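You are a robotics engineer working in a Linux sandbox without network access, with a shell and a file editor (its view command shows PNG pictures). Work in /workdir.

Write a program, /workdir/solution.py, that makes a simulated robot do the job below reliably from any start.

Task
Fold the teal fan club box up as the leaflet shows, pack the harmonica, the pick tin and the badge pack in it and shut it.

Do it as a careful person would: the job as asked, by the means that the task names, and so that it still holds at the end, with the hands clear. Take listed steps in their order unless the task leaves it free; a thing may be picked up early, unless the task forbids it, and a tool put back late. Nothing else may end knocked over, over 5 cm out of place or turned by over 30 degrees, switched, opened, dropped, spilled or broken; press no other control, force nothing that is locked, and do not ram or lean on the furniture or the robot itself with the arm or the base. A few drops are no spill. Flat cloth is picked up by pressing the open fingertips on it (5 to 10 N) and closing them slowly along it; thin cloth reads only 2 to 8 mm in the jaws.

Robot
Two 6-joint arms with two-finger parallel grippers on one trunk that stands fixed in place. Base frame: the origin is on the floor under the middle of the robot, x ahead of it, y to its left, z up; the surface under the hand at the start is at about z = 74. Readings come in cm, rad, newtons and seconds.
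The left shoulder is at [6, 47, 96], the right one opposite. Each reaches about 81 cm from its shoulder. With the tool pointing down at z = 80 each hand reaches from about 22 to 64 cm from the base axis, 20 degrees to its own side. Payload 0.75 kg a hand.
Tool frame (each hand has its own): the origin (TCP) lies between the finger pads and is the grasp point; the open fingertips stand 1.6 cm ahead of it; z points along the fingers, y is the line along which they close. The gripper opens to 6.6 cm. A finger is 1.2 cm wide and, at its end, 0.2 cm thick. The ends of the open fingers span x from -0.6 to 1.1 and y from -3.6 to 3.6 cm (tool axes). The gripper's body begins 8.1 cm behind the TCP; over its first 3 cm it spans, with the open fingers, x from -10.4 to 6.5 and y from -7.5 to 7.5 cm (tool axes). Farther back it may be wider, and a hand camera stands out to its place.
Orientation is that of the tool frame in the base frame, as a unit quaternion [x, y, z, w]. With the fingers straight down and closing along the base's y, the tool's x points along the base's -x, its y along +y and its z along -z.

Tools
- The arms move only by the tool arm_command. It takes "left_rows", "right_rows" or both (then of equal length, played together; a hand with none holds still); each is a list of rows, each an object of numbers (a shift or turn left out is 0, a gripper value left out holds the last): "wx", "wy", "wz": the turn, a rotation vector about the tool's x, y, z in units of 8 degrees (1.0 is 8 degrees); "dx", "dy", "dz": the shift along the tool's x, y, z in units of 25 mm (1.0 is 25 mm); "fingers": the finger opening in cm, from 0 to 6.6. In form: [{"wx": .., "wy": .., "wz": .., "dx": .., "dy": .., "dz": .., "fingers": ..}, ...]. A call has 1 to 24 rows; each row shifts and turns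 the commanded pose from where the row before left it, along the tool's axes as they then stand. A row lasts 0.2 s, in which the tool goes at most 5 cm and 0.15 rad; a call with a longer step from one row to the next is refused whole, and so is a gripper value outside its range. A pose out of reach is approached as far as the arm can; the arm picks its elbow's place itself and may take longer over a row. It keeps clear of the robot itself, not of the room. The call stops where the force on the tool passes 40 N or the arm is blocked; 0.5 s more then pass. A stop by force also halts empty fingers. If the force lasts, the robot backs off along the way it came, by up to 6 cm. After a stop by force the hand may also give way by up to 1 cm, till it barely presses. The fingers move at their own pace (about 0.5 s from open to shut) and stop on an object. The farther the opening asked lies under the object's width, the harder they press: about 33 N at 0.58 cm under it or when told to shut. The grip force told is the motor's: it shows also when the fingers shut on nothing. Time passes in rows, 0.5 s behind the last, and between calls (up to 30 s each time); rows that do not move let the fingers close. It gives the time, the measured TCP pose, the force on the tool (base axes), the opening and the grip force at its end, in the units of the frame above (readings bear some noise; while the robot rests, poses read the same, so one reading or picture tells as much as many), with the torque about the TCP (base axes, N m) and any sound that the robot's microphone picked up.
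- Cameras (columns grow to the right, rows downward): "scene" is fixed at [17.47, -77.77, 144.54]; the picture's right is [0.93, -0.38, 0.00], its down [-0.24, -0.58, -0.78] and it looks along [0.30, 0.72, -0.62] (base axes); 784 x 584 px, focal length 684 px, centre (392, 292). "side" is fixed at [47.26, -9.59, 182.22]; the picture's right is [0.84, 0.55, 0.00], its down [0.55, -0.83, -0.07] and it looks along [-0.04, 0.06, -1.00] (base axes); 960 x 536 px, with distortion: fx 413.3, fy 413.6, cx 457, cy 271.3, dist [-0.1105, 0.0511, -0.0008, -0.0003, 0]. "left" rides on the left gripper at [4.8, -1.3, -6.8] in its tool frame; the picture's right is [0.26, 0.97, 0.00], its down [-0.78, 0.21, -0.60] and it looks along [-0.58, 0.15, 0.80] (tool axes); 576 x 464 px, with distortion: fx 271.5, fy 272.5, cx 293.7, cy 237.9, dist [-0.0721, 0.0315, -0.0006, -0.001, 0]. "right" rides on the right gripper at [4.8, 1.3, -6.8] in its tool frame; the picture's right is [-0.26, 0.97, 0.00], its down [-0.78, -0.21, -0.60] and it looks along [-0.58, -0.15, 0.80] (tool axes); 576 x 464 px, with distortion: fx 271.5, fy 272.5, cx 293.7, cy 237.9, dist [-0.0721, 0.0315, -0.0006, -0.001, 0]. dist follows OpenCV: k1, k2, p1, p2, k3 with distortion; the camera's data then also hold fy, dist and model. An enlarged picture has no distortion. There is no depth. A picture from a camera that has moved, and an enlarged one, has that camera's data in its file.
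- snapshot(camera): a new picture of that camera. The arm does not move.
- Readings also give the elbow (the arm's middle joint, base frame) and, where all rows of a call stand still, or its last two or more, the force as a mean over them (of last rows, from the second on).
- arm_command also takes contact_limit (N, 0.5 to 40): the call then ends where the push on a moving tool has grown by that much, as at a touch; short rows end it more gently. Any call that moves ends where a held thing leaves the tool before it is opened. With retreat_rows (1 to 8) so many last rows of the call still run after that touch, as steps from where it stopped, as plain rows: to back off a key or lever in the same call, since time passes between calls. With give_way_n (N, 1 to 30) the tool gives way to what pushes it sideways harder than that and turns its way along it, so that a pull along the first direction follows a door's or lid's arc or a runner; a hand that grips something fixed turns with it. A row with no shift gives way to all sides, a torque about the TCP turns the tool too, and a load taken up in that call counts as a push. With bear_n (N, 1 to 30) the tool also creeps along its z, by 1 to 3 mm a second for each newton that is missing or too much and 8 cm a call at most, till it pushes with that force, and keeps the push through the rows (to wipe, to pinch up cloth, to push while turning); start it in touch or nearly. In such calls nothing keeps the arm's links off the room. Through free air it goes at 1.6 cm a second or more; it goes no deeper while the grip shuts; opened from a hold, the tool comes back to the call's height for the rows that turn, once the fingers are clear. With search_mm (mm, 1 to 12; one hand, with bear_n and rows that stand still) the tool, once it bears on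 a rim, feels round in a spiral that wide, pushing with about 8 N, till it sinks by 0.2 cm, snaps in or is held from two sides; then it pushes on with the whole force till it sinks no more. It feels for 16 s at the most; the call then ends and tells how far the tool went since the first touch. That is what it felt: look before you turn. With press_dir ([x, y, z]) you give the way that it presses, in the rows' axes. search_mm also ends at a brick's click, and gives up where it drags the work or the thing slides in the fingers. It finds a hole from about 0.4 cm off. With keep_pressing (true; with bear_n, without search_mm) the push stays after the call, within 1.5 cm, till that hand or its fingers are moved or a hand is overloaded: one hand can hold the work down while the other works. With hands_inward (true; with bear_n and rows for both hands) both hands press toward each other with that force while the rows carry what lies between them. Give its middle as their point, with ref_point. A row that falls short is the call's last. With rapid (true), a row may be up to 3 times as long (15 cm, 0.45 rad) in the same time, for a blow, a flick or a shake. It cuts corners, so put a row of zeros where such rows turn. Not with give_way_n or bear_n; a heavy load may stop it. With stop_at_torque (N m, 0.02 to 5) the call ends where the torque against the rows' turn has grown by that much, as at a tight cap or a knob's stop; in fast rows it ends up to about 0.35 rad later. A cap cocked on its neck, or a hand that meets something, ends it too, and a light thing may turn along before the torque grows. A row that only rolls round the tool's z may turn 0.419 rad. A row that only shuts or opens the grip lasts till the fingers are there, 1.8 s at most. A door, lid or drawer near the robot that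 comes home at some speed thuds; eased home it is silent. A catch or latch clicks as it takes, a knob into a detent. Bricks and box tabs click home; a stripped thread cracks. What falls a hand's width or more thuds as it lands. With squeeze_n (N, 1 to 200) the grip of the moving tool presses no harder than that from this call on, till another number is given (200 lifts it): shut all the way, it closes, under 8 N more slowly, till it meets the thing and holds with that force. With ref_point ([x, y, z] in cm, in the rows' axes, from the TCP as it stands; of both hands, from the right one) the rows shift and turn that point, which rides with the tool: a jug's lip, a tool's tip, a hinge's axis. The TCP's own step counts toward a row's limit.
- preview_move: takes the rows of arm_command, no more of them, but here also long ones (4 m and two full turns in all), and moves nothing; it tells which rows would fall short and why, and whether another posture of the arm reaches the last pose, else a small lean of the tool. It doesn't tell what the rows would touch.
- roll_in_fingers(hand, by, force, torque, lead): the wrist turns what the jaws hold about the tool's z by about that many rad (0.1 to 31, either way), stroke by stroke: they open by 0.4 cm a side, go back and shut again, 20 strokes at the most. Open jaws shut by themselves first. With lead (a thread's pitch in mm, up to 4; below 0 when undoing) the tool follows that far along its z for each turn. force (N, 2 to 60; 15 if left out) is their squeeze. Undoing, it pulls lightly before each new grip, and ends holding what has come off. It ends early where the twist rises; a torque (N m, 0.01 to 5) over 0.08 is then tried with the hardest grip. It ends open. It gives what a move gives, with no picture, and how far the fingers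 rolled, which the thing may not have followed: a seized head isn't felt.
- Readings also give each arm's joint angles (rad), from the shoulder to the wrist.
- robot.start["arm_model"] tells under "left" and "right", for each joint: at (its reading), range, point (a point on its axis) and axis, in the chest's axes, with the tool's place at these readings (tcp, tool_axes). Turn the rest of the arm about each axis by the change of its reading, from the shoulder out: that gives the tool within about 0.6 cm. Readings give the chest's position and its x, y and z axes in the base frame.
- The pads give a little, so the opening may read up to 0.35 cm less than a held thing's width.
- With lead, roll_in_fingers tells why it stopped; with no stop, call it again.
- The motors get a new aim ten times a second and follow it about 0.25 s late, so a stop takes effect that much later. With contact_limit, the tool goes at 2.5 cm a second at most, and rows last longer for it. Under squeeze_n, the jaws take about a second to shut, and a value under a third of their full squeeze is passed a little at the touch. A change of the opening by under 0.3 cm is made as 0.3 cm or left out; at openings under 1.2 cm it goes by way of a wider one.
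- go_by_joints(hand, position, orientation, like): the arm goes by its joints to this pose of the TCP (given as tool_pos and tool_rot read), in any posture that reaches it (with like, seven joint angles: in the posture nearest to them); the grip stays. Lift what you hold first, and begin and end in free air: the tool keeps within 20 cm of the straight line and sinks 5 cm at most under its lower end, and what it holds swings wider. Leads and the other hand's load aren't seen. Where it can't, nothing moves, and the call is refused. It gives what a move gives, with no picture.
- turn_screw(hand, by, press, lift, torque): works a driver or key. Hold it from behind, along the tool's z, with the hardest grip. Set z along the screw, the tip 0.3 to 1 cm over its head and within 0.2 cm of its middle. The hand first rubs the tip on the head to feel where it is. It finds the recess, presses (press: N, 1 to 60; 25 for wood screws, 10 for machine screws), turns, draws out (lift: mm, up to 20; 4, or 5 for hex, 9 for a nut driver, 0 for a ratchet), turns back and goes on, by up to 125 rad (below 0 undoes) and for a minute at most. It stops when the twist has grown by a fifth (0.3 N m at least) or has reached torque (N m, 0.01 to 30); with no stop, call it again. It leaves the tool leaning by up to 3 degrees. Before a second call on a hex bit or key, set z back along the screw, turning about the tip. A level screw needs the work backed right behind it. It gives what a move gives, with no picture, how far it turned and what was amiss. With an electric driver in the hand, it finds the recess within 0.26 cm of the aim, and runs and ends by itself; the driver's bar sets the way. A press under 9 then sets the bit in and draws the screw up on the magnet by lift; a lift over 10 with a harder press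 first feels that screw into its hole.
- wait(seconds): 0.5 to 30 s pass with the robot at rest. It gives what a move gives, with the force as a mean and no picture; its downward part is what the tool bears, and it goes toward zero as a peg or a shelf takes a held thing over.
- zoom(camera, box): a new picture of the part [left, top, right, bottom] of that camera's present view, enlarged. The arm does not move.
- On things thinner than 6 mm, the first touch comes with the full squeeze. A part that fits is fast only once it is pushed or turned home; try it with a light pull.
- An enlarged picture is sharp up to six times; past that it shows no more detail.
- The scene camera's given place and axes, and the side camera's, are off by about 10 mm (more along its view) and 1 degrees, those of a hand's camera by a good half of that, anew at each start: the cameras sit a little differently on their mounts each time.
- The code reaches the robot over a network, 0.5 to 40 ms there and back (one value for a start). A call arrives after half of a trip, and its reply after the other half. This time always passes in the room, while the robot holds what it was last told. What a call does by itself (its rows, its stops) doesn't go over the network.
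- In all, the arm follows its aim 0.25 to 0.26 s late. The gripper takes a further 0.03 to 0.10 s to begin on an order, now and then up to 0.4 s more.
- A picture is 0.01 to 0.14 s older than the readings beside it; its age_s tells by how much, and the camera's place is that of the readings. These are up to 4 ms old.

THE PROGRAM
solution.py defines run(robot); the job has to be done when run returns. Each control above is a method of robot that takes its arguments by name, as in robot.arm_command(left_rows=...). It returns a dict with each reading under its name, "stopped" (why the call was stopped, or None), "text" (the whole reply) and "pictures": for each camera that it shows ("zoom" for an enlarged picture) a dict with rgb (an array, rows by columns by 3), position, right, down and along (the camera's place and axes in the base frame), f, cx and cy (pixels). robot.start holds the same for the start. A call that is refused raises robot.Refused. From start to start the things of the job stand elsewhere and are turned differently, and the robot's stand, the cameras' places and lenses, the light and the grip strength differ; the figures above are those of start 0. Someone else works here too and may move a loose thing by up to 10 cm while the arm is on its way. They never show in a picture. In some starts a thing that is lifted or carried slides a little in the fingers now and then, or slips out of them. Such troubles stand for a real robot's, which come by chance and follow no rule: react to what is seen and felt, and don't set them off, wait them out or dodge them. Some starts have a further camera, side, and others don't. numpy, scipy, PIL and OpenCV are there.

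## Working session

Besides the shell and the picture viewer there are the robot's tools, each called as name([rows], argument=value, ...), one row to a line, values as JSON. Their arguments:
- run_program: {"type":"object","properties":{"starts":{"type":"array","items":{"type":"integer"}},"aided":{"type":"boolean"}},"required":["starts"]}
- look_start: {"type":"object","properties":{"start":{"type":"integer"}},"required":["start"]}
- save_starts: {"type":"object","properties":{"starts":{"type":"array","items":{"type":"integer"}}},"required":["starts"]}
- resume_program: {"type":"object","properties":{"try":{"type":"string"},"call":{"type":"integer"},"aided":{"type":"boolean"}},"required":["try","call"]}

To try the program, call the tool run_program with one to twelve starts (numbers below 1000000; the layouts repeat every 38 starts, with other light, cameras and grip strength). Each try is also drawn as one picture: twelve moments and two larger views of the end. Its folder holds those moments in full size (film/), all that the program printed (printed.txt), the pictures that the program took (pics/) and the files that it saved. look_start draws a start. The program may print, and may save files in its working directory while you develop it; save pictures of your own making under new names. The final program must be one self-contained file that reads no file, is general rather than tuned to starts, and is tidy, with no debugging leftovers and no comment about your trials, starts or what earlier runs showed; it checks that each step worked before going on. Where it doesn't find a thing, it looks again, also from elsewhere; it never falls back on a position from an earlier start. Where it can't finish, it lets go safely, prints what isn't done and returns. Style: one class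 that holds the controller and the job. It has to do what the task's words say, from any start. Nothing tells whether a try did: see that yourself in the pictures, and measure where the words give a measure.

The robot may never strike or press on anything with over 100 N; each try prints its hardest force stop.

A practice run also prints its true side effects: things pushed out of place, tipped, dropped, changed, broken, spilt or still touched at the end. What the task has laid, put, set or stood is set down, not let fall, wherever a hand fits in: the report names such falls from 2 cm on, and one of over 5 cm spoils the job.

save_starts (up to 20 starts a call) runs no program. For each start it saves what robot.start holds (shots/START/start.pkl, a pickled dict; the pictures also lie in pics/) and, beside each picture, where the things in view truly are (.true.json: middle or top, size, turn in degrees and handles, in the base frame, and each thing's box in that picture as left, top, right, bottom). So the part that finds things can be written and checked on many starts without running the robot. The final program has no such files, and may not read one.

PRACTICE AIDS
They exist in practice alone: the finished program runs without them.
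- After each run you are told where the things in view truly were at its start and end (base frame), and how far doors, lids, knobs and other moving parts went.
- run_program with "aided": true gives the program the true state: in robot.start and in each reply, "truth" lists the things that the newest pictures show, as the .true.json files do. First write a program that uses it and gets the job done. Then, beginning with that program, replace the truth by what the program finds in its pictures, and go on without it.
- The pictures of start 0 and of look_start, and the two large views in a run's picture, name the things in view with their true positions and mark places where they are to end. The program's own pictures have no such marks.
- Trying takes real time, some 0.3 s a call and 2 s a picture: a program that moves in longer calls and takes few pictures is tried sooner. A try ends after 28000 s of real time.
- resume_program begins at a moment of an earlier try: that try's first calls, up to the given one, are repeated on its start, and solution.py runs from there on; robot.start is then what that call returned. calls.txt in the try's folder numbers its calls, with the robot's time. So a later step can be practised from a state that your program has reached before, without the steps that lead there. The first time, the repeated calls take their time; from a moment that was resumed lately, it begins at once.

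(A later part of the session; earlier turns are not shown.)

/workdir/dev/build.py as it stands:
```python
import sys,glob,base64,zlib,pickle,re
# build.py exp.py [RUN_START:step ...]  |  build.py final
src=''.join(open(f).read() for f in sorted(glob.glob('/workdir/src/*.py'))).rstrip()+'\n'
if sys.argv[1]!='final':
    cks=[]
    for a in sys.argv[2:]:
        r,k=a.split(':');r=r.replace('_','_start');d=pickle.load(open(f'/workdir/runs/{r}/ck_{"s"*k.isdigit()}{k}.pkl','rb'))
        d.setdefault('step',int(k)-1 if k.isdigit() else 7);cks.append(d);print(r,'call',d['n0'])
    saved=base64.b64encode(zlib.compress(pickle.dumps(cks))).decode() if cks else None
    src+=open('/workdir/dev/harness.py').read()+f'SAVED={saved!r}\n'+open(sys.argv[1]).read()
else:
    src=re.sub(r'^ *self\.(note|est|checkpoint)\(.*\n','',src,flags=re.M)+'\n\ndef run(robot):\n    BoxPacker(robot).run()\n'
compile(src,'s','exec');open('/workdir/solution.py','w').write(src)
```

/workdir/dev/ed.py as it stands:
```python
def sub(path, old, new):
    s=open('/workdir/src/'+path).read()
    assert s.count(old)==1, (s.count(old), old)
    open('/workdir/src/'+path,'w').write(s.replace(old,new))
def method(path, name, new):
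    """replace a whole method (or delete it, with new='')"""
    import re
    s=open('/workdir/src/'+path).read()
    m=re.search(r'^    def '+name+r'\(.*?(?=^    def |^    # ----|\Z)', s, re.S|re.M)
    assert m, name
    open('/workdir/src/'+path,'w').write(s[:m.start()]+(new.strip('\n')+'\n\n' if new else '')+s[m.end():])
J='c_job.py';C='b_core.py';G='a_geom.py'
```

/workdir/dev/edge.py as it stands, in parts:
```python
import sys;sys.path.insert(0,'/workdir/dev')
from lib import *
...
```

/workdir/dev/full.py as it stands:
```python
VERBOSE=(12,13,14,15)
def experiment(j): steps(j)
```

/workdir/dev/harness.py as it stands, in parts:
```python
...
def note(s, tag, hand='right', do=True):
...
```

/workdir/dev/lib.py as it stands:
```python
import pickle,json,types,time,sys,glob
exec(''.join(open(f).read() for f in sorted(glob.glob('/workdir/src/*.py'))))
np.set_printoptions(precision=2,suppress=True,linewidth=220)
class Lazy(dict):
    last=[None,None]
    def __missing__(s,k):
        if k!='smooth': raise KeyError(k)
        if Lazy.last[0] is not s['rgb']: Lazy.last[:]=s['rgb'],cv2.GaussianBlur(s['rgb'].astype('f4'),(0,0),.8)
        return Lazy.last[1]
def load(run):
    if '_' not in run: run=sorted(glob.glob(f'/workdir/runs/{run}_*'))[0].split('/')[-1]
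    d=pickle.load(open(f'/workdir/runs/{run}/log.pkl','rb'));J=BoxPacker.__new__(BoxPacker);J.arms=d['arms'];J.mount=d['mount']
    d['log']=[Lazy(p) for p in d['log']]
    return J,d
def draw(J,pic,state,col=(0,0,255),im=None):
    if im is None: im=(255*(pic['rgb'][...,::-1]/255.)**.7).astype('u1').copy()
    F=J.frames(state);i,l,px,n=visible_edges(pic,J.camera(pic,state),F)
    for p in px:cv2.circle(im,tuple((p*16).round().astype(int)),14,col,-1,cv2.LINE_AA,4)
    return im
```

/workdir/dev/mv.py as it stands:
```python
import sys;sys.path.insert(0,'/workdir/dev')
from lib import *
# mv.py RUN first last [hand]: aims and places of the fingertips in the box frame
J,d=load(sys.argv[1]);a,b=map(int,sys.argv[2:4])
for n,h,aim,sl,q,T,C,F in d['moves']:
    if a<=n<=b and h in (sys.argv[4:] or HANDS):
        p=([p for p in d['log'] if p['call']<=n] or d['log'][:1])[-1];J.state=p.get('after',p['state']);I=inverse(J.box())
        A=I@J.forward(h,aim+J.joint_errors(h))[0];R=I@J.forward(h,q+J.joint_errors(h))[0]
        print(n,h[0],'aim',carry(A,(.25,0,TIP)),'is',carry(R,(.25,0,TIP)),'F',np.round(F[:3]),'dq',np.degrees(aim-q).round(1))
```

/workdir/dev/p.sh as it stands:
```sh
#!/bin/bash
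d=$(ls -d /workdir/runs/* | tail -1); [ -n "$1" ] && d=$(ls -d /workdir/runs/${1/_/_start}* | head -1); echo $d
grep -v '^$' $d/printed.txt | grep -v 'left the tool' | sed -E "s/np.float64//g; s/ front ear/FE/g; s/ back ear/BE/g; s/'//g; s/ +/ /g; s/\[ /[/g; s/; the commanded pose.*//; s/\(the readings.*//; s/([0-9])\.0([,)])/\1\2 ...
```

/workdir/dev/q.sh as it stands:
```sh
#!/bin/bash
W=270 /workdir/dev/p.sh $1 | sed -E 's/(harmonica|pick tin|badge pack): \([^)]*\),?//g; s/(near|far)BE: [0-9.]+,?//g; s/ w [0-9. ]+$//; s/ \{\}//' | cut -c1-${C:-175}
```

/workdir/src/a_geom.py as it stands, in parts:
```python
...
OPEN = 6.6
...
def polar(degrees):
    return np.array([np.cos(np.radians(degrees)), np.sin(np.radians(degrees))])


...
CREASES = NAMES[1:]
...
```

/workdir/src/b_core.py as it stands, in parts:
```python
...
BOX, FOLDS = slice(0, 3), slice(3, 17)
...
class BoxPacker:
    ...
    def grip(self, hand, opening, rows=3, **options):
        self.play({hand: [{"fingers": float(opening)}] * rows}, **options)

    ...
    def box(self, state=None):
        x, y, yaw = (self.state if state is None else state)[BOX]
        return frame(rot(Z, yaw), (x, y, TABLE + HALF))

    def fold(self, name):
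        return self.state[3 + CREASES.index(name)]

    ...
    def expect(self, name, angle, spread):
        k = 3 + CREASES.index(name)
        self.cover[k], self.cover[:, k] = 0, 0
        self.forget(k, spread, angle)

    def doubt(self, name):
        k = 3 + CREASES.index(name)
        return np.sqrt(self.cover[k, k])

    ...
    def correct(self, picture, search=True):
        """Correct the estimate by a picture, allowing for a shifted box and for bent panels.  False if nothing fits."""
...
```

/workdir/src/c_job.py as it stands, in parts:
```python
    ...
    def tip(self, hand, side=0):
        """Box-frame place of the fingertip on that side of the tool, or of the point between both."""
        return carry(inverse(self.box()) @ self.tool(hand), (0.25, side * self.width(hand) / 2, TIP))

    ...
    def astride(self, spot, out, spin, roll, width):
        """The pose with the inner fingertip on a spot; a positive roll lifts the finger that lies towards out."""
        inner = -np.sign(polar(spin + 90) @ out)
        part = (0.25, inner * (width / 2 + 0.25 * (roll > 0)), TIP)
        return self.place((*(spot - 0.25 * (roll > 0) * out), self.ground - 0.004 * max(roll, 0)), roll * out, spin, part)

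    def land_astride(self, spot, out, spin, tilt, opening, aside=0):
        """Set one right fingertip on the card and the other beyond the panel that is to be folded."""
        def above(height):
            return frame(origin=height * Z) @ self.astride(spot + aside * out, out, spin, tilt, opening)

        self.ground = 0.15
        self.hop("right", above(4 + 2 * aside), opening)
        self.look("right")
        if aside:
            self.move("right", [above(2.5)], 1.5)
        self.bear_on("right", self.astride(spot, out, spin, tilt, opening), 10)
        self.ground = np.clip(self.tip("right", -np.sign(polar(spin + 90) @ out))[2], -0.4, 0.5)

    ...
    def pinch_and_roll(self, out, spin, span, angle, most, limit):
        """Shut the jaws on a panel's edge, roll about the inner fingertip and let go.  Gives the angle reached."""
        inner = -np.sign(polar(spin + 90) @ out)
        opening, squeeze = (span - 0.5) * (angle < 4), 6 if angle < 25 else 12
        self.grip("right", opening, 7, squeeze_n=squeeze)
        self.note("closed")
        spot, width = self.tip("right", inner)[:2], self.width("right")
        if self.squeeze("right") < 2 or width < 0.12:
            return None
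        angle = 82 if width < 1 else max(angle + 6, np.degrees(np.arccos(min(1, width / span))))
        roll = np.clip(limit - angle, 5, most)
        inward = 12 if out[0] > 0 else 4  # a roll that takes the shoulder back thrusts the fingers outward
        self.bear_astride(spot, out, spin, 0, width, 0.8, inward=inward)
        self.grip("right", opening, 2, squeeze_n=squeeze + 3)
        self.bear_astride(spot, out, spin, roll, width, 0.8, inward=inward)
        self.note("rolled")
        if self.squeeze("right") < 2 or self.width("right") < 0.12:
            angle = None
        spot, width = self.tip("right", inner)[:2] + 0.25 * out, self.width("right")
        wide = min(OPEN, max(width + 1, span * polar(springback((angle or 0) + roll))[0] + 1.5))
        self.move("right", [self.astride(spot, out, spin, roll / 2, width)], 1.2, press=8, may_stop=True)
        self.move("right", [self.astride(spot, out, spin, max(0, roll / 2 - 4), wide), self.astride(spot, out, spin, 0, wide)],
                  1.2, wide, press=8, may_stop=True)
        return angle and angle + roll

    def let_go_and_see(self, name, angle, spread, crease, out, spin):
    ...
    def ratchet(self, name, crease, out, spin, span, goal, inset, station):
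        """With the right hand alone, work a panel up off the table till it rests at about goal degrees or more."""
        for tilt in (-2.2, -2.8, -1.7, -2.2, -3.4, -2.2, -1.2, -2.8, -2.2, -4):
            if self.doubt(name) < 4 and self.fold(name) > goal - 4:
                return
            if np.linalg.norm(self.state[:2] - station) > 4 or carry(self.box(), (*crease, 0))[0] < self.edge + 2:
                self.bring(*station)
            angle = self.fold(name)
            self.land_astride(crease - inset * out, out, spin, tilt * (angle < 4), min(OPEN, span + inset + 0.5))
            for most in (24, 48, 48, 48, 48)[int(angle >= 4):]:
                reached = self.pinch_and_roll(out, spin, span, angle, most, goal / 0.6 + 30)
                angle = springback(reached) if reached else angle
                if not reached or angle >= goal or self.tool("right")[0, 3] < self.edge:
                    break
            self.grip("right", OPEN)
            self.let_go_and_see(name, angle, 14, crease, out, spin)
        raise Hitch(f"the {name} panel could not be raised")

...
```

```bash
cd /workdir && dev/q.sh 076_25 | sed -n 1,40p; echo; dev/q.sh 076_126 | sed -n 1,24p; echo; dev/q.sh 076_27 | grep -n -B14 -A26 "was stopped"
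```

```text
/workdir/runs/076_start25
## 0 see the blank
== checkpoint s1 call 17 t 26.0
## 1 fold up the sides
 slide 19 (26,-24.5,-2,0) aim [-0.01 -4 7 ] is [0.23 -3.9 7.04] F [1 0 3.]
 slide 29 (35,-21.9,-2,0) aim [1.17 -3.82 7 ] is [1.22 -3.88 7 ] F [-0 -0 -5.]
 seen far 70 (35.8,-20.3,-1,0) {far: 66.7} aim [3.45 -1.61 10.99] is [3.52 -1.57 11.06] F [7 4 -2.]
 est [36.1 -20.2 -0.4]
 seen far 94 (35.4,-20.3,0,0) {far: 84.8,farFE: -5.3,farBE: -5.3} aim [4.56 -0.05 10.99] is [4.47 -0.02 10.9 ] F [6 5 -2.]
 est [35.8 -20.2 -0.1] {farBE: (0,1)}
 seen near 144 (38.7,-20.8,-1,0) {near: 64.5} aim [-3.15 -0.39 11 ] is [-3.21 -0.57 10.7 ] F [-5 -4 0.]
 est [39.1 -20.8 -1 ] {farBE: (0,1)}
 STOPPED call 165 stopped in row 2 (right hand): the force on the tool passed its limit at 40 N 
 seen near 171 (40.1,-20.9,-4,0) {near: 84.6,nearFE: -4.9} aim [-5.58 -0.26 11 ] is [-5.63 -0.38 10.82] F [-5 -4 0.]
 est [40.5 -20.8 -3.9] {nearFE: (0,1),farBE: (0,1)}
== checkpoint s2 call 171 t 279.2
## 2 see the box with the left hand
== checkpoint s3 call 186 t 306.7
## 3 crease the inner wall
 seen inner 245 (40.3,-17.3,-7,0) {inner: 27.9,} aim [0.49 16.96 10 ] is [0.32 16.92 9.74] F [-5 -8 0.]
 est [40.9 -17.3 -6.2] {farBE: (-1,1)}
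crease the inner wall: the right hand cannot reach [44.4 1 76.4]
 hitch 257 (40.7,-15.7,-8,0) {inner: 47.4} aim [1.24 17.85 1.35] is [1.36 18.07 1.46] F [-7 -9 20.]
 recovered 271 (40.7,-16,-8,0) {inner: 37.3,nearBE: -5.0} aim [0.02 15.98 11.6 ] is [-0.13 16.13 11.4 ] F [-4 -8 1.]
 est [41.2 -16 -7.6]
 seen inner 301 (39.6,-20.2,-3,0) {inner: 58.6} aim [0.37 9.68 11 ] is [0.39 9.66 10.97] F [6 8 -1.]
 est [40.1 -20.2 -2.5] {near: (81,1)}
== checkpoint s4 call 301 t 506.8
## 4 fold in theBEs
 ear 324 (39.9,-20.5,-2,0) {near: 81.5,} aim [-5.23 -4.75 11 ] is [-5.32 -4.82 10.83] F [-4 -2 0.]
 est [40.4 -20.4 -2.3]
 ear 338 (39.9,-20.5,-2,0) {far: 80.2,} aim [4.93 -4.92 11 ] is [4.9 -5.01 10.73] F [-4 -2 0.]
 est [40.4 -20.5 -2.2]
== checkpoint s5 call 342 t 601.2
## 5 fold in theFEs
 ear 376 (35.4,-19.8,0,0) {inner: 55.3,nearFE: 79.9} aim [-4.93 12.96 10.99] is [-4.93 12.99 10.75] F [2 -8 -2.]
 est [35.8 -19.9 -0.1]
 ear 390 (35.5,-19.8,0,0) {inner: 52.7,far: 78.4,farFE: 82.8} aim [4.88 12.85 11 ] is [4.9 12.75 10.73] F [7 -10 -2.]
 est [35.9 -19.5 0.2]
== checkpoint s6 call 394 t 703.9

/workdir/runs/076_start126
## 0 see the blank
== checkpoint s1 call 17 t 25.7
## 1 fold up the sides
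 slide 19 (48.5,-21.3,-22,0) aim [0.01 -4 7 ] is [0.18 -4.17 6.94] F [-0 -0 3.]
 slide 27 (39.6,-20.9,-21,0) aim [-0.32 -4.12 7 ] is [-0.26 -4.07 6.79] F [0 1 -4.]
 seen far 60 (38.1,-19.4,-20,0) {far: 59.0} aim [-0.31 -0.05 11 ] is [-0.44 0.09 10.95] F [3 6 -2.]
 est [42.5 -21.4 -20.3] {far: (29,14)}
fold up the sides: the box is not as expected
 hitch 63 (38.1,-19.4,-20,0) aim [15.49 0.19 4.15] is [15.72 -0.01 4.02] F [2 1 2.]
 recovered 74 (38.1,-19.4,-20,0) aim [0.03 -1.99 11.6 ] is [0.16 -1.98 11.48] F [-0 0 3.]
 est [37.6 -19.8 -20.2] {far: (-3,1)}
 slide 77 (38.1,-19.4,-20,0) aim [0.04 -4.02 7 ] is [0.14 -4.05 7.25] F [1 1 3.]
 seen far 97 (37.7,-18.8,-19,0) aim [4.11 -0.06 11 ] is [4.08 -0.1 10.9 ] F [2 3 -2.]
 est [37.1 -19.1 -19.3] {far: (-5,1)}
 seen far 117 (36.8,-18.2,-18,0) aim [4.13 -0.07 11 ] is [4.07 -0.01 10.94] F [5 6 -2.]
 est [36.2 -18.5 -18.1] {far: (-6,1)}
 seen far 135 (36.5,-17.8,-17,0) aim [4.1 -0.06 11 ] is [3.91 0 10.88] F [4 7 -1.]
 est [35.9 -18.1 -17.6] {far: (-5,1)}
 slide 137 (36.5,-17.8,-17,0) aim [0.02 -4.02 7 ] is [-0.19 -4.17 6.98] F [0 1 2.]
 slide 144 (38.9,-20.3,-18,0) aim [-0.54 -4.89 7 ] is [-0.6 -4.83 7.22] F [1 1 -3.]
 seen far 163 (39,-20.2,-17,0) aim [5.29 -0.15 11 ] is [5.22 -0.04 10.9 ] F [4 6 -3.]
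 est [38.3 -20.4 -17.9] {far: (-10,1)}
 seen far 181 (38.7,-19.8,-17,0) aim [4.09 -0.05 11 ] is [4.05 0.1 10.93] F [4 6 -3.]

64- STOPPED call 648 stopped in row 2 (right hand): the force on the tool passed its limit at 44 N 
65- seen near wing 654 (40.7,-10.2,0,0) {near wing: 90.9} aim [-5.03 -21.46 11 ] is [-5.04 -21.45 10.92] F [-5 -3 -0.]
66- est [40.9 -10.2 -0.3]
67-== checkpoint s11 call 654 t 1152.1
68-## 11 raise the back wall
69- back 691 (34.9,-10.6,0,0) {back: 35.8,lid: 7.4,flap: 60.2,near: 89.4,} aim [0.01 -20.19 23.68] is [0.05 -20.19 23.78] F [6 3 0.]
70- est [35 -10.2 -0.6] {flap: (57,1),farBE: (82,3)}
71-== checkpoint s12 call 691 t 1222.7
72-## 12 pack the harmonica
73- harmonica at [32.23 18.86 73.9 320 ] 699 (34.9,-10.6,0,0) aim [-2.77 29.1 9.3 ] is [-2.87 29.11 9.15] F [-4 5 1.]
74- harmonica at [32.29 18.9 74.09 320 ] 701 (34.9,-10.6,0,0) aim [-3.02 29.07 5.8 ] is [-2.94 29.11 5.77] F [1 -1 3.]
75- harmonica at [32.28 18.89 74.22 320 ] 703 (34.9,-10.6,0,0) aim [-2.97 29.11 4 ] is [-2.88 29.07 3.97] F [0 -1 2.]
76- felt 75.00 709 (34.9,-10.6,0,0) aim [-2.98 29.1 0.4 ] is [-2.96 29.14 0.95] F [-3 4 18.]
77- gripped 712 (34.9,-10.6,0,0) aim [-2.98 29.1 1.4 ] is [-3.04 29.17 1.28] F [4 -5 -1.]
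78:pack the harmonica: the left hand was stopped
79- hitch 715 (34.9,-10.6,0,0) aim [-4.9 -21.92 24.5 ] is [-4.94 -21.91 24.51] F [0 0 -0.]
80- recovered 726 (34.9,-10.6,0,0) aim [0.06 -1.99 11.6 ] is [0.09 -2.04 11.54] F [1 1 2.]
81- est [35.2 -10.4 -0.8] {flap: (57,1),far wing: (95,1)}
82- harmonica at [32.37 18.89 74.02 321.72] 734 (34.9,-10.6,0,0) aim [-3.09 29.27 9.3 ] is [-3.11 29.26 9.14] F [-4 4 2.]
83- harmonica at [32.37 18.88 74.1 321.72] 736 (34.9,-10.6,0,0) aim [-3.24 29.25 5.8 ] is [-3.22 29.27 5.69] F [1 -1 2.]
84- harmonica at [32.37 18.86 74.22 321.72] 738 (34.9,-10.6,0,0) aim [-3.24 29.23 4 ] is [-3.2 29.2 3.95] F [1 -0 3.]
85- felt 75.02 744 (34.9,-10.6,0,0) aim [-3.24 29.22 0.4 ] is [-3.24 29.2 0.97] F [-2 4 19.]
86- gripped 747 (34.9,-10.6,0,0) aim [-3.24 29.22 1.42] is [-3.33 29.23 1.38] F [1 -2 0.]
87- over 0.00 758 (34.9,-10.6,0,0) aim [-0.5 -4.71 7.33] is [-0.43 -4.67 7.24] F [6 -12 -5.]
88- down 760 (34.9,-10.6,0,0) aim [-0.5 -4.71 1.18] is [-0.52 -4.77 1.58] F [-5 9 6.]
89- harmonica lies at [34.48 -15.79 73.74 179.51] 765 (34.9,-10.6,0,0) aim [-1.9 1.58 14 ] is [-2.01 1.69 13.75] F [-5 10 -1.]
90-== checkpoint s13 call 765 t 1315.7
91-## 13 pack the pick tin
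92- pick tin at [37.35 24.91 74.45 319.72] 771 (34.9,-10.6,0,0) aim [2.4 35.28 9.3 ] is [2.31 35.36 9.13] F [-5 3 2.]
93- pick tin at [37.4 24.96 74.59 319.72] 773 (34.9,-10.6,0,0) aim [1.95 35.4 5.8 ] is [1.99 35.38 5.66] F [2 -2 1.]
94- pick tin at [37.39 24.96 74.59 320.44] 775 (34.9,-10.6,0,0) aim [2 35.45 4 ] is [1.93 35.39 4.01] F [1 0 3.]
95- felt 75.03 781 (34.9,-10.6,0,0) aim [1.99 35.45 0.4 ] is [1.85 35.48 0.98] F [-5 4 19.]
96- gripped 784 (34.9,-10.6,0,0) aim [1.99 35.45 1.43] is [1.84 35.55 1.38] F [1 -2 -1.]
97- over 0.18 794 (34.9,-10.6,0,0) aim [-2.85 1.62 6.9 ] is [-2.83 1.64 6.77] F [-6 8 1.]
98- down 796 (34.9,-10.6,0,0) aim [-2.85 1.62 0.75] is [-2.87 1.89 0.79] F [-2 6 6.]
99- pick tin lies at [32.27 -8.36 74.05 89.63] 800 (34.9,-10.6,0,0) aim [-2.02 1.47 14 ] is [-2.42 1.43 13.71] F [4 -9 -1.]
100-== checkpoint s14 call 800 t 1353.2
101-## 14 pack the badge pack
102- badge pack at [43.63 32.09 74.71 140 ] 807 (34.9,-10.6,0,0) aim [8.4 42.41 9.3 ] is [8.38 42.47 9.35] F [1 -0 3.]
103- badge pack at [43.56 32.22 74.83 140 ] 809 (34.9,-10.6,0,0) aim [8.19 42.59 5.8 ] is [8.14 42.69 5.88] F [2 -1 2.]
104- badge pack at [43.5 32.22 74.9 140 ] 811 (34.9,-10.6,0,0) aim [8.12 42.71 4 ] is [8.06 42.81 4 ] F [1 -1 2.]
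```

```bash
cd /workdir && dev/q.sh 076_126 | sed -n 24,48p; grep -n -i "stopped\|left the" runs/076_start27/printed.txt | cut -c1-200; python3 dev/show.py 076_126 30d 56d 58d 60d 62d 63d 66d 72d 74d
```

```text
 seen far 181 (38.7,-19.8,-17,0) aim [4.09 -0.05 11 ] is [4.05 0.1 10.93] F [4 6 -3.]
 est [38 -20.1 -16.9] {far: (-6,1)}
 seen far 197 (38.4,-19.4,-16,0) aim [12.05 -0.57 10 ] is [12.17 -0.55 9.96] F [3 5 -3.]
 est [36.6 -19.1 -16.4] {far: (24,3)}
 seen far 219 (35.2,-17,-13,0) {far: 73.8} aim [3.84 -1.72 11 ] is [3.85 -1.79 10.88] F [5 6 -2.]
 est [37.3 -17.9 -13.3] {far: (105,0)}
 seen far 245 (34.9,-16.8,-13,0) {far: 81.0} aim [5.67 -0.16 11 ] is [5.59 -0.1 10.91] F [4 6 -3.]
 est [34.2 -17 -12.9]
 seen far 277 (38,-20.9,1,0) aim [5.12 -0.14 11 ] is [5.04 -0.17 10.85] F [6 4 -2.]
 est [37.4 -21.2 0.9]
 seen near 324 (39,-20.7,0,0) {near: 64.1} aim [-2.68 -0.42 11 ] is [-2.66 -0.67 10.88] F [-5 -4 -0.]
 est [38.4 -21 -0.3]
 STOPPED call 344 stopped in row 2 (right hand): the force on the tool passed its limit at 40 N 
 seen near 350 (40,-20.5,0,0) {near: 82.8} aim [-5.17 -0.2 11 ] is [-5.18 -0.28 10.78] F [-4 -3 -0.]
 est [39.4 -20.8 -0.6]
== checkpoint s2 call 350 t 566.6
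## 2 see the box with the left hand
== checkpoint s3 call 365 t 593.7
## 3 crease the inner wall
 seen inner 403 (41.1,-19.1,-2,0) {top: 5.7,inner: 52.8} aim [-0.93 8.92 11 ] is [-0.74 8.67 10.97] F [7 8 -1.]
 est [40.3 -19.1 -2.2] {top: (0,0),inner: (57,1)}
== checkpoint s4 call 403 t 669.9
## 4 fold in theBEs
 ear 437 (39.8,-20,0,0) {near: 78.6,} aim [-4.62 -4.29 11 ] is [-4.68 -4.29 10.89] F [-5 -3 -1.]
 est [39.2 -20.1 -0 ] {top: (0,0),inner: (59,1)}
11:   STOPPED call 123 stopped in row 2 (right hand): the force on the tool passed its limit at 40 N (the readings are from after the stop); the commanded pose is now the measured one
44:   STOPPED call 422 stopped in row 8 (left hand): the held thing left the tool; the commanded pose is now the measured one
64:   STOPPED call 648 stopped in row 2 (right hand): the force on the tool passed its limit at 44 N (the readings are from after the stop); the commanded pose is now the measured one
78:   STOPPED call 714 stopped in row 5 (left hand): the held thing left the tool; the commanded pose is now the measured one
79:pack the harmonica: the left hand was stopped
```

View /tmp/a.png

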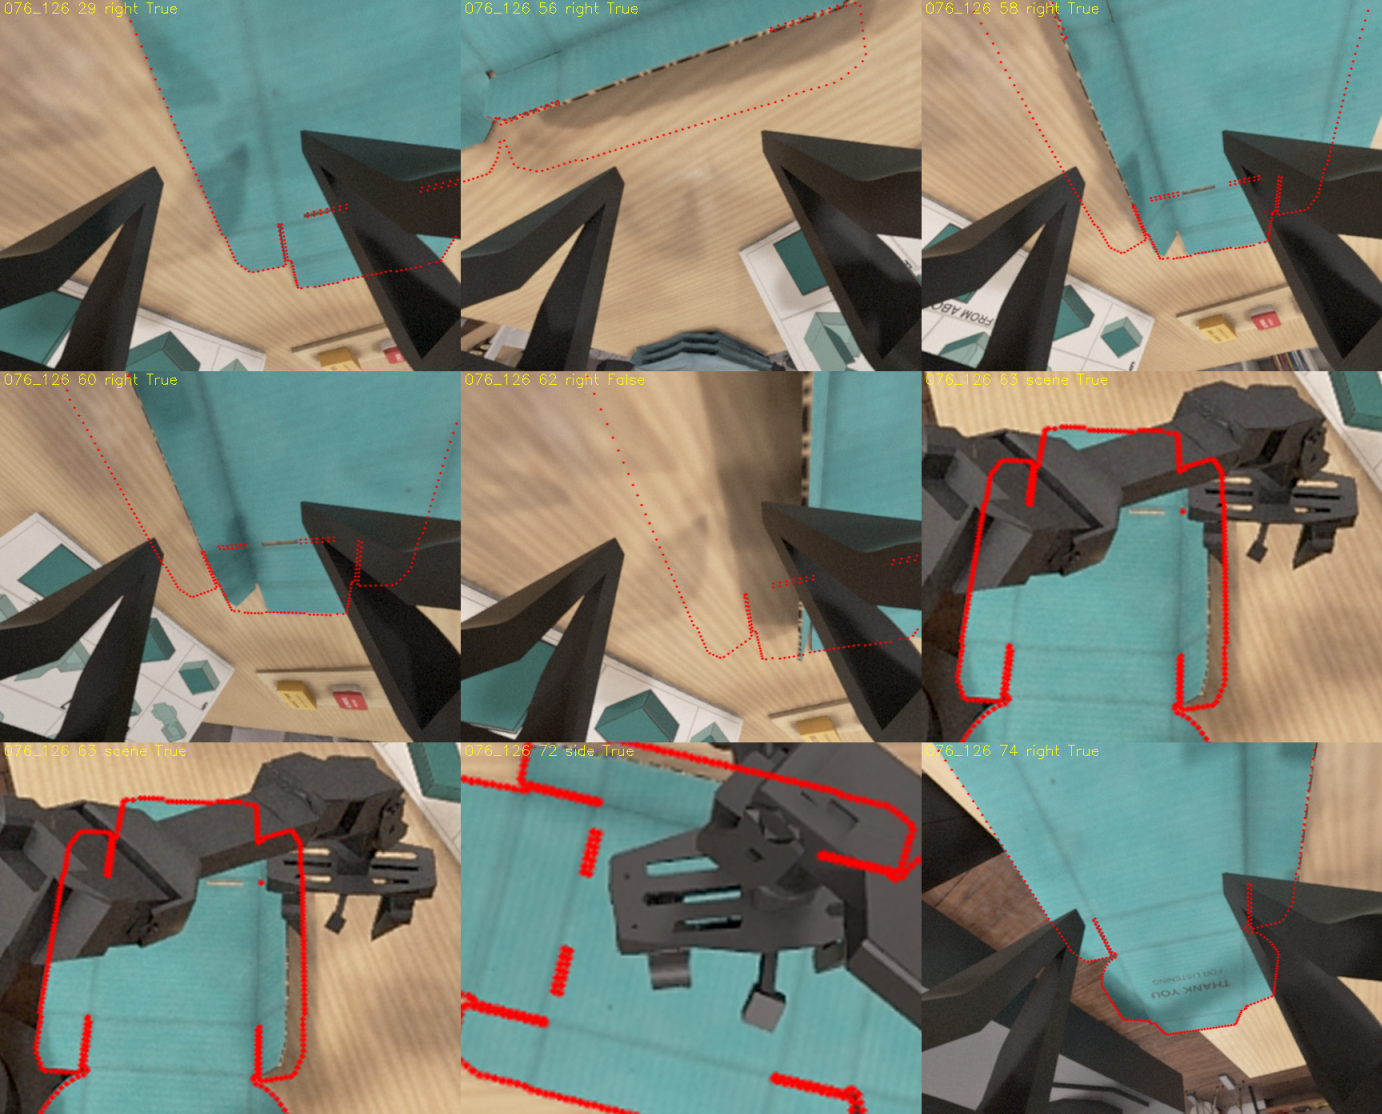

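```bash
cd /workdir && cat dev/harness.py | head -120; python3 dev/mv.py 076_start126 28 56 right
```

```text
import pickle, base64, zlib, traceback, time
np.set_printoptions(precision=2, suppress=True, linewidth=220)
SHORT = {'right side':'near','left side':'far','right front ear':'near front ear','left front ear':'far front ear','right back ear':'near back ear','left back ear':'far back ear','front wall':'front','wall top':'top','inner wall':'inner','back wall':'back','lid':'lid','lid flap':'flap','right lid wing':'near wing','left lid wing':'far wing'}
class Proxy:
    def __init__(s, robot, n0=0):
        s.r, s.start, s.Refused, s.n, s.truth, s.fresh = robot, robot.start, robot.Refused, n0, {}, {}
        s.take(robot.start)
    def take(s, r):
        if 'truth' in r:
            s.fresh = {}
            for o in r['truth']:
                n = o['name'].replace('teal fan club box', '').strip() or 'box'
                s.truth[SHORT.get(n, n)] = s.fresh[SHORT.get(n, n)] = o
    def __getattr__(s, name):
        def f(**k):
            s.n += 1
            r = getattr(s.r, name)(**k); s.take(r)
            if r.get('stopped'): print('   STOPPED call', s.n, r['stopped'])
            for l in r['text'].split('\n'):
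                if any(w in l.lower() for w in ('sound', 'click', 'thud', 'hear', 'short', 'crack')): print('   NOTE call', s.n, l[:200])
            return r
        return f
class Dev(BoxPacker):
    def __init__(s, robot, saved=None):
        s.log, s.moves = [], []
        if saved:
            s.__dict__.update(min(pickle.loads(zlib.decompress(base64.b64decode(saved))), key=lambda d: abs(d['reading']['time']-robot.start['time'])+np.abs(np.subtract(d['reading']['right_tool_pos'], robot.start['right_tool_pos'])).sum()*(not globals().get('MOCK')))); s.robot = Proxy(robot, s.n0)
            s.__dict__.setdefault('holding', dict.fromkeys(HANDS)); s.__dict__.setdefault('shown', 0)
            if 'slack' not in s.__dict__: s.slack={h:np.zeros(6) for h in HANDS}; s.learnt={h:np.zeros((2,6)) for h in HANDS}
        else:
            BoxPacker.__init__(s, Proxy(robot))
    def checkpoint(s, name):
        s.n0 = s.robot.n
        d = {k: v for k, v in s.__dict__.items() if k not in ('robot', 'log', 'moves')}
        d['reading'] = {k: v for k, v in s.reading.items() if k not in ('pictures', 'truth')}
        pickle.dump(d, open(f'ck_{name}.pkl', 'wb')); print('== checkpoint', name, 'call', s.n0, 't', s.reading['time'])
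    def play(s, rows, **o):
        ok = BoxPacker.play(s, rows, **o)
        for h in rows: s.moves.append((s.robot.n, h, s.aim[h].copy(), s.slack[h].copy(), s.read_joints(h), s.read_pose(h), s.command[h].copy(), s.reading[h+'_ft_force']+s.reading[h+'_ft_torque']))
        return ok
    def snap(s, name):
        p = BoxPacker.snap(s, name); p['call'] = s.robot.n
        s.log.append(dict({k: v for k, v in p.items() if k != 'smooth'}, state=s.state.copy(), cover=s.cover.copy(), truth=dict(s.robot.fresh), reading={k: v for k, v in s.reading.items() if k not in ('pictures', 'truth', 'text')}))
        return p
    def correct(s, p, *a, **k):
        n = BoxPacker.correct(s, p, *a, **k)
        if s.log and s.log[-1].get('call') == p.get('call'): s.log[-1].update(after=s.state.copy(), n=n)
        return n
    def tr(s, tag=''):
        t = s.robot.fresh; b = t.get('box')
        print('  ', tag, 'call', s.robot.n, 'true', b and (b['centre'], wrap(b['yaw']+180), b['tilt']), {k: round(t[k]['now']) for k in CREASES if k in t and abs(t[k]['now']) >= .5}, 'est', s.state[BOX])
    def cheat(s):
        for k in CREASES:
            if k in s.robot.fresh: s.state[3+CREASES.index(k)] = s.robot.fresh[k]['now']
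    def say(s, hand, tag='', point=(0, 0, TIP)):
        T = s.tool(hand); A = s.forward(hand, s.aim[hand]+s.joint_errors(hand))[0]; I = inverse(s.box())
        print('  ', tag, hand, 'aim', carry(I@A, point), 'is', carry(I@T, point), 'F', np.array(s.reading[hand+'_ft_force'])@s.box()[:3,:3], 'w', s.reading[hand+'_grip_width'], s.reading[hand+'_grasp_force'])
    def peek(s, tag, hand='right', part=(0.25, 0, TIP), cam='scene'):
        s.snap(cam); t = s.robot.fresh; b = t.get('box'); T = s.tool(hand); A = s.forward(hand, s.aim[hand]+s.joint_errors(hand))[0]; I = inverse(s.box())
        print(' ', tag, s.robot.n, b and (*b['centre'], wrap(b['yaw']+180), b['tilt']), {k: round(t[k]['now'],1) for k in CREASES if k in t and abs(t[k]['now']) >= .7}, 'aim', carry(I@A, part), 'is', carry(I@T, part), 'F', (np.array(s.reading[hand+'_ft_force'])@s.box()[:3,:3]).round(0), 'w', s.reading[hand+'_grip_width'], s.reading[hand+'_grasp_force'])
    def dump(s):
        pickle.dump(dict(log=s.log, moves=s.moves, arms=s.arms, mount=s.mount), open('log.pkl', 'wb'))
def run(robot):
    j = Dev(robot, SAVED)
    try: experiment(j)
    except Trouble: print('Not done'); j.withdraw()
    except Exception: print(traceback.format_exc())
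    j.dump(); print('\n' * 3000)
def note(s, tag, hand='right', do=True):
    fresh = s.log and s.log[-1]['call'] == s.robot.n
    if not do or not (fresh or getattr(s, 'step', 0) in VERBOSE or tag in ('hitch', 'end', 'locked', 'seated', 'shut')): return
    if s.robot.truth:
        if not fresh: s.snap(getattr(s, 'notecam', 'scene'))
        t = s.robot.fresh; b = t.get('box')
    else: t = {}; b = None
    A = s.forward(hand, s.aim[hand]+s.joint_errors(hand))[0]; I = inverse(s.box())
    print(' ', tag, s.robot.n, b and (*b['centre'], wrap(b['yaw']+180), b['tilt']), changed(s, t), 'aim', carry(I@A, (.25,0,TIP)), 'is', s.tip(hand), 'F', (np.array(s.reading[hand+'_ft_force'])@s.box()[:3,:3]).round(0), 'w', s.width(hand), s.squeeze(hand))
def changed(s, t):
    last = s.__dict__.setdefault('last', {}); out = {}
    for k in CREASES:
        if k in t and abs(t[k]['now']-last.get(k, 0)) >= 1.5: out[k] = last[k] = round(t[k]['now'], 1)
    for k in GIFTS:
        if k in t and np.abs(np.subtract(t[k]['centre'], last.get(k, 0))).max() > .25: last[k] = t[k]['centre']; out[k] = (*t[k]['centre'], t[k]['yaw'], t[k]['tilt'])
    return out
Dev.note = note
def est(s):
    t = s.robot.truth
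    print('   est', s.state[BOX].round(1), {k: (round(s.fold(k)), round(s.doubt(k))) for k in CREASES if k in t and (abs(s.fold(k)-t[k]['now']) > 3 or s.doubt(k) > 4)})
Dev.est = est
VERBOSE = ()
def steps(j, a=None, b=99):
    if a is None: a = getattr(j, 'step', -1) + 1
    P = list(j.plan())
    if a == 0: j.find_blank()
    for k in range(a, min(b, len(P))):
        print('##', k, P[k][0]); j.step = k; j.attempt(*P[k]); j.checkpoint(f's{k+1}')
    if b >= len(P): j.withdraw(); j.note('end'); print('FINAL', {k: round(j.robot.truth[k]['now']) for k in CREASES if k in j.robot.truth})
28 r aim [10.35 -0.    4.02] is [10.45 -0.33  4.03] F [ 1. -1.  2.] dq [ 0.4  0.3 -0.5 -0.1  0.2  0.4]
30 r aim [10.35 -0.    0.62] is [10.52 -0.26  0.6 ] F [ 0. -0.  3.] dq [ 0.4  0.  -0.1 -0.1 -0.   0.3]
31 r aim [10.35 -0.    0.62] is [10.42  0.06  0.52] F [-6. -4.  2.] dq [ 0.1 -0.3  0.3 -0.1 -0.   0.1]
32 r aim [10.35 -0.    0.02] is [10.32 -0.14 -0.01] F [-6. -3. 18.] dq [-0.  -0.2  0.3  0.2 -0.7 -0.1]
33 r aim [10.35 -0.    0.02] is [10.36 -0.06 -0.01] F [-2. -1. 19.] dq [ 0.1 -0.2  0.3  0.  -0.4  0. ]
34 r aim [10.37 -0.06  0.17] is [9.68 0.21 0.09] F [11. -4. 21.] dq [-0.6  0.1 -0.3 -0.5 -0.1  0.4]
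35 r aim [10.37 -0.06  0.17] is [9.67 0.19 0.14] F [ 8. -5. 20.] dq [-0.6  0.2 -0.4 -0.5 -0.1  0.4]
36 r aim [10.08 -0.06  1.42] is [9.34 0.18 1.33] F [ 5. -5. 25.] dq [-0.8  0.  -0.  -1.  -0.5  0.8]
37 r aim [9.75 0.2  0.86] is [9.67 0.22 0.83] F [-6. -4. 15.] dq [-0.2 -0.1  0.2  0.3 -0.4  0.4]
38 r aim [10.17  0.2   0.25] is [9.99 0.19 0.13] F [-7. -3. 16.] dq [-0.2 -0.2  0.1 -0.  -0.3  0.4]
39 r aim [10.17  0.2   0.25] is [9.74 0.28 0.06] F [-6. -3. 16.] dq [-0.3 -0.5  0.5 -0.5 -1.   0.7]
40 r aim [9.81 0.27 0.25] is [8.87 0.68 0.07] F [ 7. -5. 20.] dq [-1.  -0.  -0.4 -0.6 -0.   0.5]
41 r aim [9.81 0.27 0.25] is [8.87 0.68 0.07] F [ 6. -5. 21.] dq [-1.  -0.  -0.4 -0.6 -0.   0.5]
42 r aim [8.75 0.27 2.41] is [7.52 0.84 2.11] F [ 5. -4. 15.] dq [-1.9 -0.4 -0.3  0.1 -0.5 -0.6]
43 r aim [8.25 0.8  1.03] is [8.5  0.86 1.2 ] F [-6. -4. 20.] dq [0.2 0.1 0.1 0.3 0.1 1.4]
44 r aim [9.11 0.8  0.09] is [9.16 0.92 0.18] F [-5. -3. 14.] dq [-0.   0.   0.1 -0.   0.  -0.1]
45 r aim [9.11 0.8  0.09] is [8.49 1.26 0.06] F [-8. -2. 17.] dq [-0.7 -0.3  0.5 -0.7 -0.8  0.4]
46 r aim [8.56 1.23 0.09] is [7.63 2.03 0.16] F [ 6. -6. 21.] dq [-1.3 -0.2  0.6 -0.4 -0.7  0.3]
47 r aim [8.56 1.23 0.09] is [7.58 1.97 0.11] F [ 6. -6. 22.] dq [-1.3 -0.2  0.5 -0.4 -0.7  0.3]
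48 r aim [7.79 1.23 1.62] is [6.02 2.18 1.31] F [ 4. -2. 15.] dq [-2.6 -0.4  0.  -0.5 -0.5 -0.2]
49 r aim [6.56 2.12 0.46] is [6.96 1.64 0.36] F [-5. -6. 12.] dq [ 0.7  0.  -0.3  0.   0.1  0.9]
50 r aim [ 8.56  2.12 -0.05] is [9.16 1.91 0.22] F [-3. -5. 17.] dq [ 0.5  0.2  0.2  0.5 -0.1  0.6]
51 r aim [ 8.56  2.12 -0.05] is [9.2  1.87 0.22] F [3. 1. 2.] dq [ 0.6  0.2  0.2  0.4 -0.1  0.6]
52 r aim [9.26 1.88 0.83] is [9.44 1.95 0.75] F [ 5.  2. -3.] dq [ 0.1 -0.4  0.6  0.  -0.2 -0.1]
53 r aim [9.26 1.88 8.23] is [9.39 1.77 8.14] F [-0.  0. -3.] dq [ 0.2 -0.2  0.1  0.1 -0.1  0.1]
55 r aim [12.15  0.   10.  ] is [12.13 -0.09  9.76] F [ 9.  4. -2.] dq [ 0.1 -0.2 -0.1 -0.1  0.1  0.1]
```

```bash
cd /workdir && cat > /tmp/t.py <<'E'
import sys;sys.path.insert(0,'/workdir/dev')
from lib import *
J,d=load('076_start126')
L={p['call']:p for p in d['log']}
print([(p['call'],p['camera']) for p in d['log'] if 50<p['call']<140])
def go(c,box=None,ang=None,spread=None,search=True):
    p=L[c];J.state=p['state'].copy();J.cover=p['cover'].copy()
    if box is not None: J.state[BOX]=box
    if ang is not None: J.expect('far',ang,spread)
    s0=J.state[BOX].copy()
    r=J.correct(p,search);print(c,s0,r,J.state[BOX],round(J.fold('far')),round(J.doubt('far'),1))
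go(56);go(56,(37.6,-19.7,-20));go(58,(39.2,-21.2,-21),29,14,False)
for c in L:
    if 90<c<200 and L[c]['cover'][3+CREASES.index('far'),3+CREASES.index('far')]>100: go(c);go(c,None,0,24)
E
python3 /tmp/t.py
```

```text
[(56, 'right'), (58, 'right'), (60, 'right'), (62, 'right'), (63, 'scene'), (70, 'right'), (71, 'scene'), (72, 'side'), (74, 'right'), (77, 'right'), (79, 'right'), (95, 'right'), (97, 'right'), (99, 'right'), (115, 'right'), (117, 'right'), (119, 'right'), (133, 'right'), (135, 'right'), (137, 'right')]
56 [ 39.01 -21.14 -21.7 ] True [ 39.49 -22.9  -20.56] 29 14.0
56 [ 37.6 -19.7 -20. ] True [ 37.6  -19.74 -20.16] 59 0.6
58 [ 39.2 -21.2 -21. ] True [ 41.11 -20.91 -20.75] 29 14.0
95 [ 35.77 -19.07 -20.29] True [ 37.06 -19.16 -19.11] -3 14.0
95 [ 35.77 -19.07 -20.29] True [ 37.18 -19.04 -19.35] 59 0.8
97 [ 37.06 -19.16 -19.11] True [ 37.12 -19.11 -19.32] -5 1.0
97 [ 37.06 -19.16 -19.11] True [ 37.12 -19.11 -19.28] 59 0.8
115 [ 35.45 -18.5  -19.46] True [ 36.15 -18.61 -17.94] -5 14.0
115 [ 35.45 -18.5  -19.46] True [ 36.25 -18.52 -18.17] 59 0.8
117 [ 36.15 -18.61 -17.94] True [ 36.19 -18.54 -18.09] -6 1.0
117 [ 36.15 -18.61 -17.94] True [ 36.19 -18.55 -18.07] 59 0.9
133 [ 34.57 -17.95 -18.24] True [ 35.88 -18.18 -17.41] -6 14.0
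133 [ 34.57 -17.95 -18.24] True [ 36.02 -18.06 -17.72] 59 0.7
135 [ 35.88 -18.18 -17.41] True [ 35.95 -18.12 -17.64] -5 1.0
135 [ 35.88 -18.18 -17.41] True [ 35.95 -18.12 -17.64] 59 0.9
161 [ 39.28 -21.16 -14.56] True [ 39.28 -21.16 -14.56] -4 14.0
161 [ 39.28 -21.16 -14.56] True [ 39.28 -21.16 -14.56] 0 24.0
163 [ 39.28 -21.16 -14.56] True [ 38.31 -20.43 -17.93] -10 1.1
163 [ 39.28 -21.16 -14.56] True [ 38.35 -20.46 -17.8 ] 57 1.0
179 [ 36.93 -19.95 -17.84] True [ 37.94 -20.14 -16.64] -10 14.0
179 [ 36.93 -19.95 -17.84] True [ 38.09 -20.1  -17.06] 59 0.8
181 [ 37.94 -20.14 -16.64] True [ 38.02 -20.09 -16.9 ] -6 0.9
181 [ 37.94 -20.14 -16.64] True [ 38.02 -20.09 -16.93] 59 0.8
197 [ 36.39 -19.5  -17.06] True [ 36.6  -19.11 -16.43] 24 2.8
197 [ 36.39 -19.5  -17.06] True [ 36.6  -19.11 -16.43] 24 2.8
```

```bash
cd /workdir && cat > /tmp/e.py <<'E'
exec(open('/workdir/dev/ed.py').read())
sub(J,'''    def land_astride(self''','''    def inner_tip(self, out, spin):
        return self.tip("right", -np.sign(polar(spin + 90) @ out))

    def land_astride(self''')
sub(J,'''np.clip(self.tip("right", -np.sign(polar(spin + 90) @ out))[2], -0.4, 0.5)''','''np.clip(self.inner_tip(out, spin)[2], -0.4, 0.5)''')
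sub(J,'''        inner = -np.sign(polar(spin + 90) @ out)
        opening, squeeze''','''        opening, squeeze''')
sub(J,'''self.tip("right", inner)[:2], self.width''','''self.inner_tip(out, spin)[:2], self.width''')
sub(J,'''self.tip("right", inner)[:2] + 0.25''','''self.inner_tip(out, spin)[:2] + 0.25''')
sub(J,'''            for most in (24, 48, 48, 48, 48)''','''            landed = self.inner_tip(out, spin)
            for most in (24, 48, 48, 48, 48)''')
sub(J,'''            self.grip("right", OPEN)
            self.let_go_and_see(name, angle, 14, crease, out, spin)''','''            self.note(f"creep {self.state[:2]} {self.box()[:2, :3] @ (self.inner_tip(out, spin) - landed)} {angle:.0f} {reached}")
            self.state[:2] += 0.7 * self.box()[:2, :3] @ (self.inner_tip(out, spin) - landed)  # it drags the card along
            self.grip("right", OPEN)
            self.let_go_and_see(name, angle, 14 if reached else 24, crease, out, spin)''')
E
python3 /tmp/e.py && sed -i "s/tag in ('hitch', 'end', 'locked', 'seated', 'shut'))/tag.split()[0] in ('hitch', 'end', 'locked', 'seated', 'shut', 'creep', 'edge'))/" dev/harness.py && echo 'VERBOSE=()
def experiment(j): steps(j)' > dev/full.py && python3 dev/build.py dev/full.py && timeout 900 python3 dev/mock.py 3 2>&1 | tail -30 | cut -c1-200; cat dev/sum.sh
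```

```text
FINAL {'front': 60, 'top': 60, 'inner': 60, 'back': 60, 'lid': 60, 'flap': 60, 'near': 60, 'near front ear': 60, 'near back ear': 60, 'near wing': 60, 'far': 60, 'far front ear': 60, 'far back ear': 6
ok 835 1071
hands/stand/table/card/items {1: [9.0, 0.6, 2.7, 0.7, 9.0], 4: [9.0, 4.8, 2.0, 0.1, 9.0], 5: [4.2, 1.3, 2.0, 0.1, 9.0], 7: [2.1, 1.3, 5.8, 0.1, 0.9], 15: [5.1, 9.0, 5.4, 0.0, 2.5]}
#!/bin/bash
# sum.sh [from run number]: one line per try, with hitches
n=${1:-$(ls /workdir/runs | tail -1 | cut -c1-3)}
for d in /workdir/runs/*; do k=$(basename $d | cut -c1-3); [ $((10#$k)) -ge $((10#$n)) ] || continue
echo "#### $(basename $d) $(grep '^== checkpoint' $d/printed.txt | tail -1 | cut -c14-) calls $(wc -l < $d/calls.txt)"; grep -E '^[a-z][a-z ]*: |^FINAL|Error|^Not done|thud' $d/printed.txt | sed -E "s/ front ear/FE/g; s/ back ear/BE/g; s/'//g" | cut -c1-200; done; date
```

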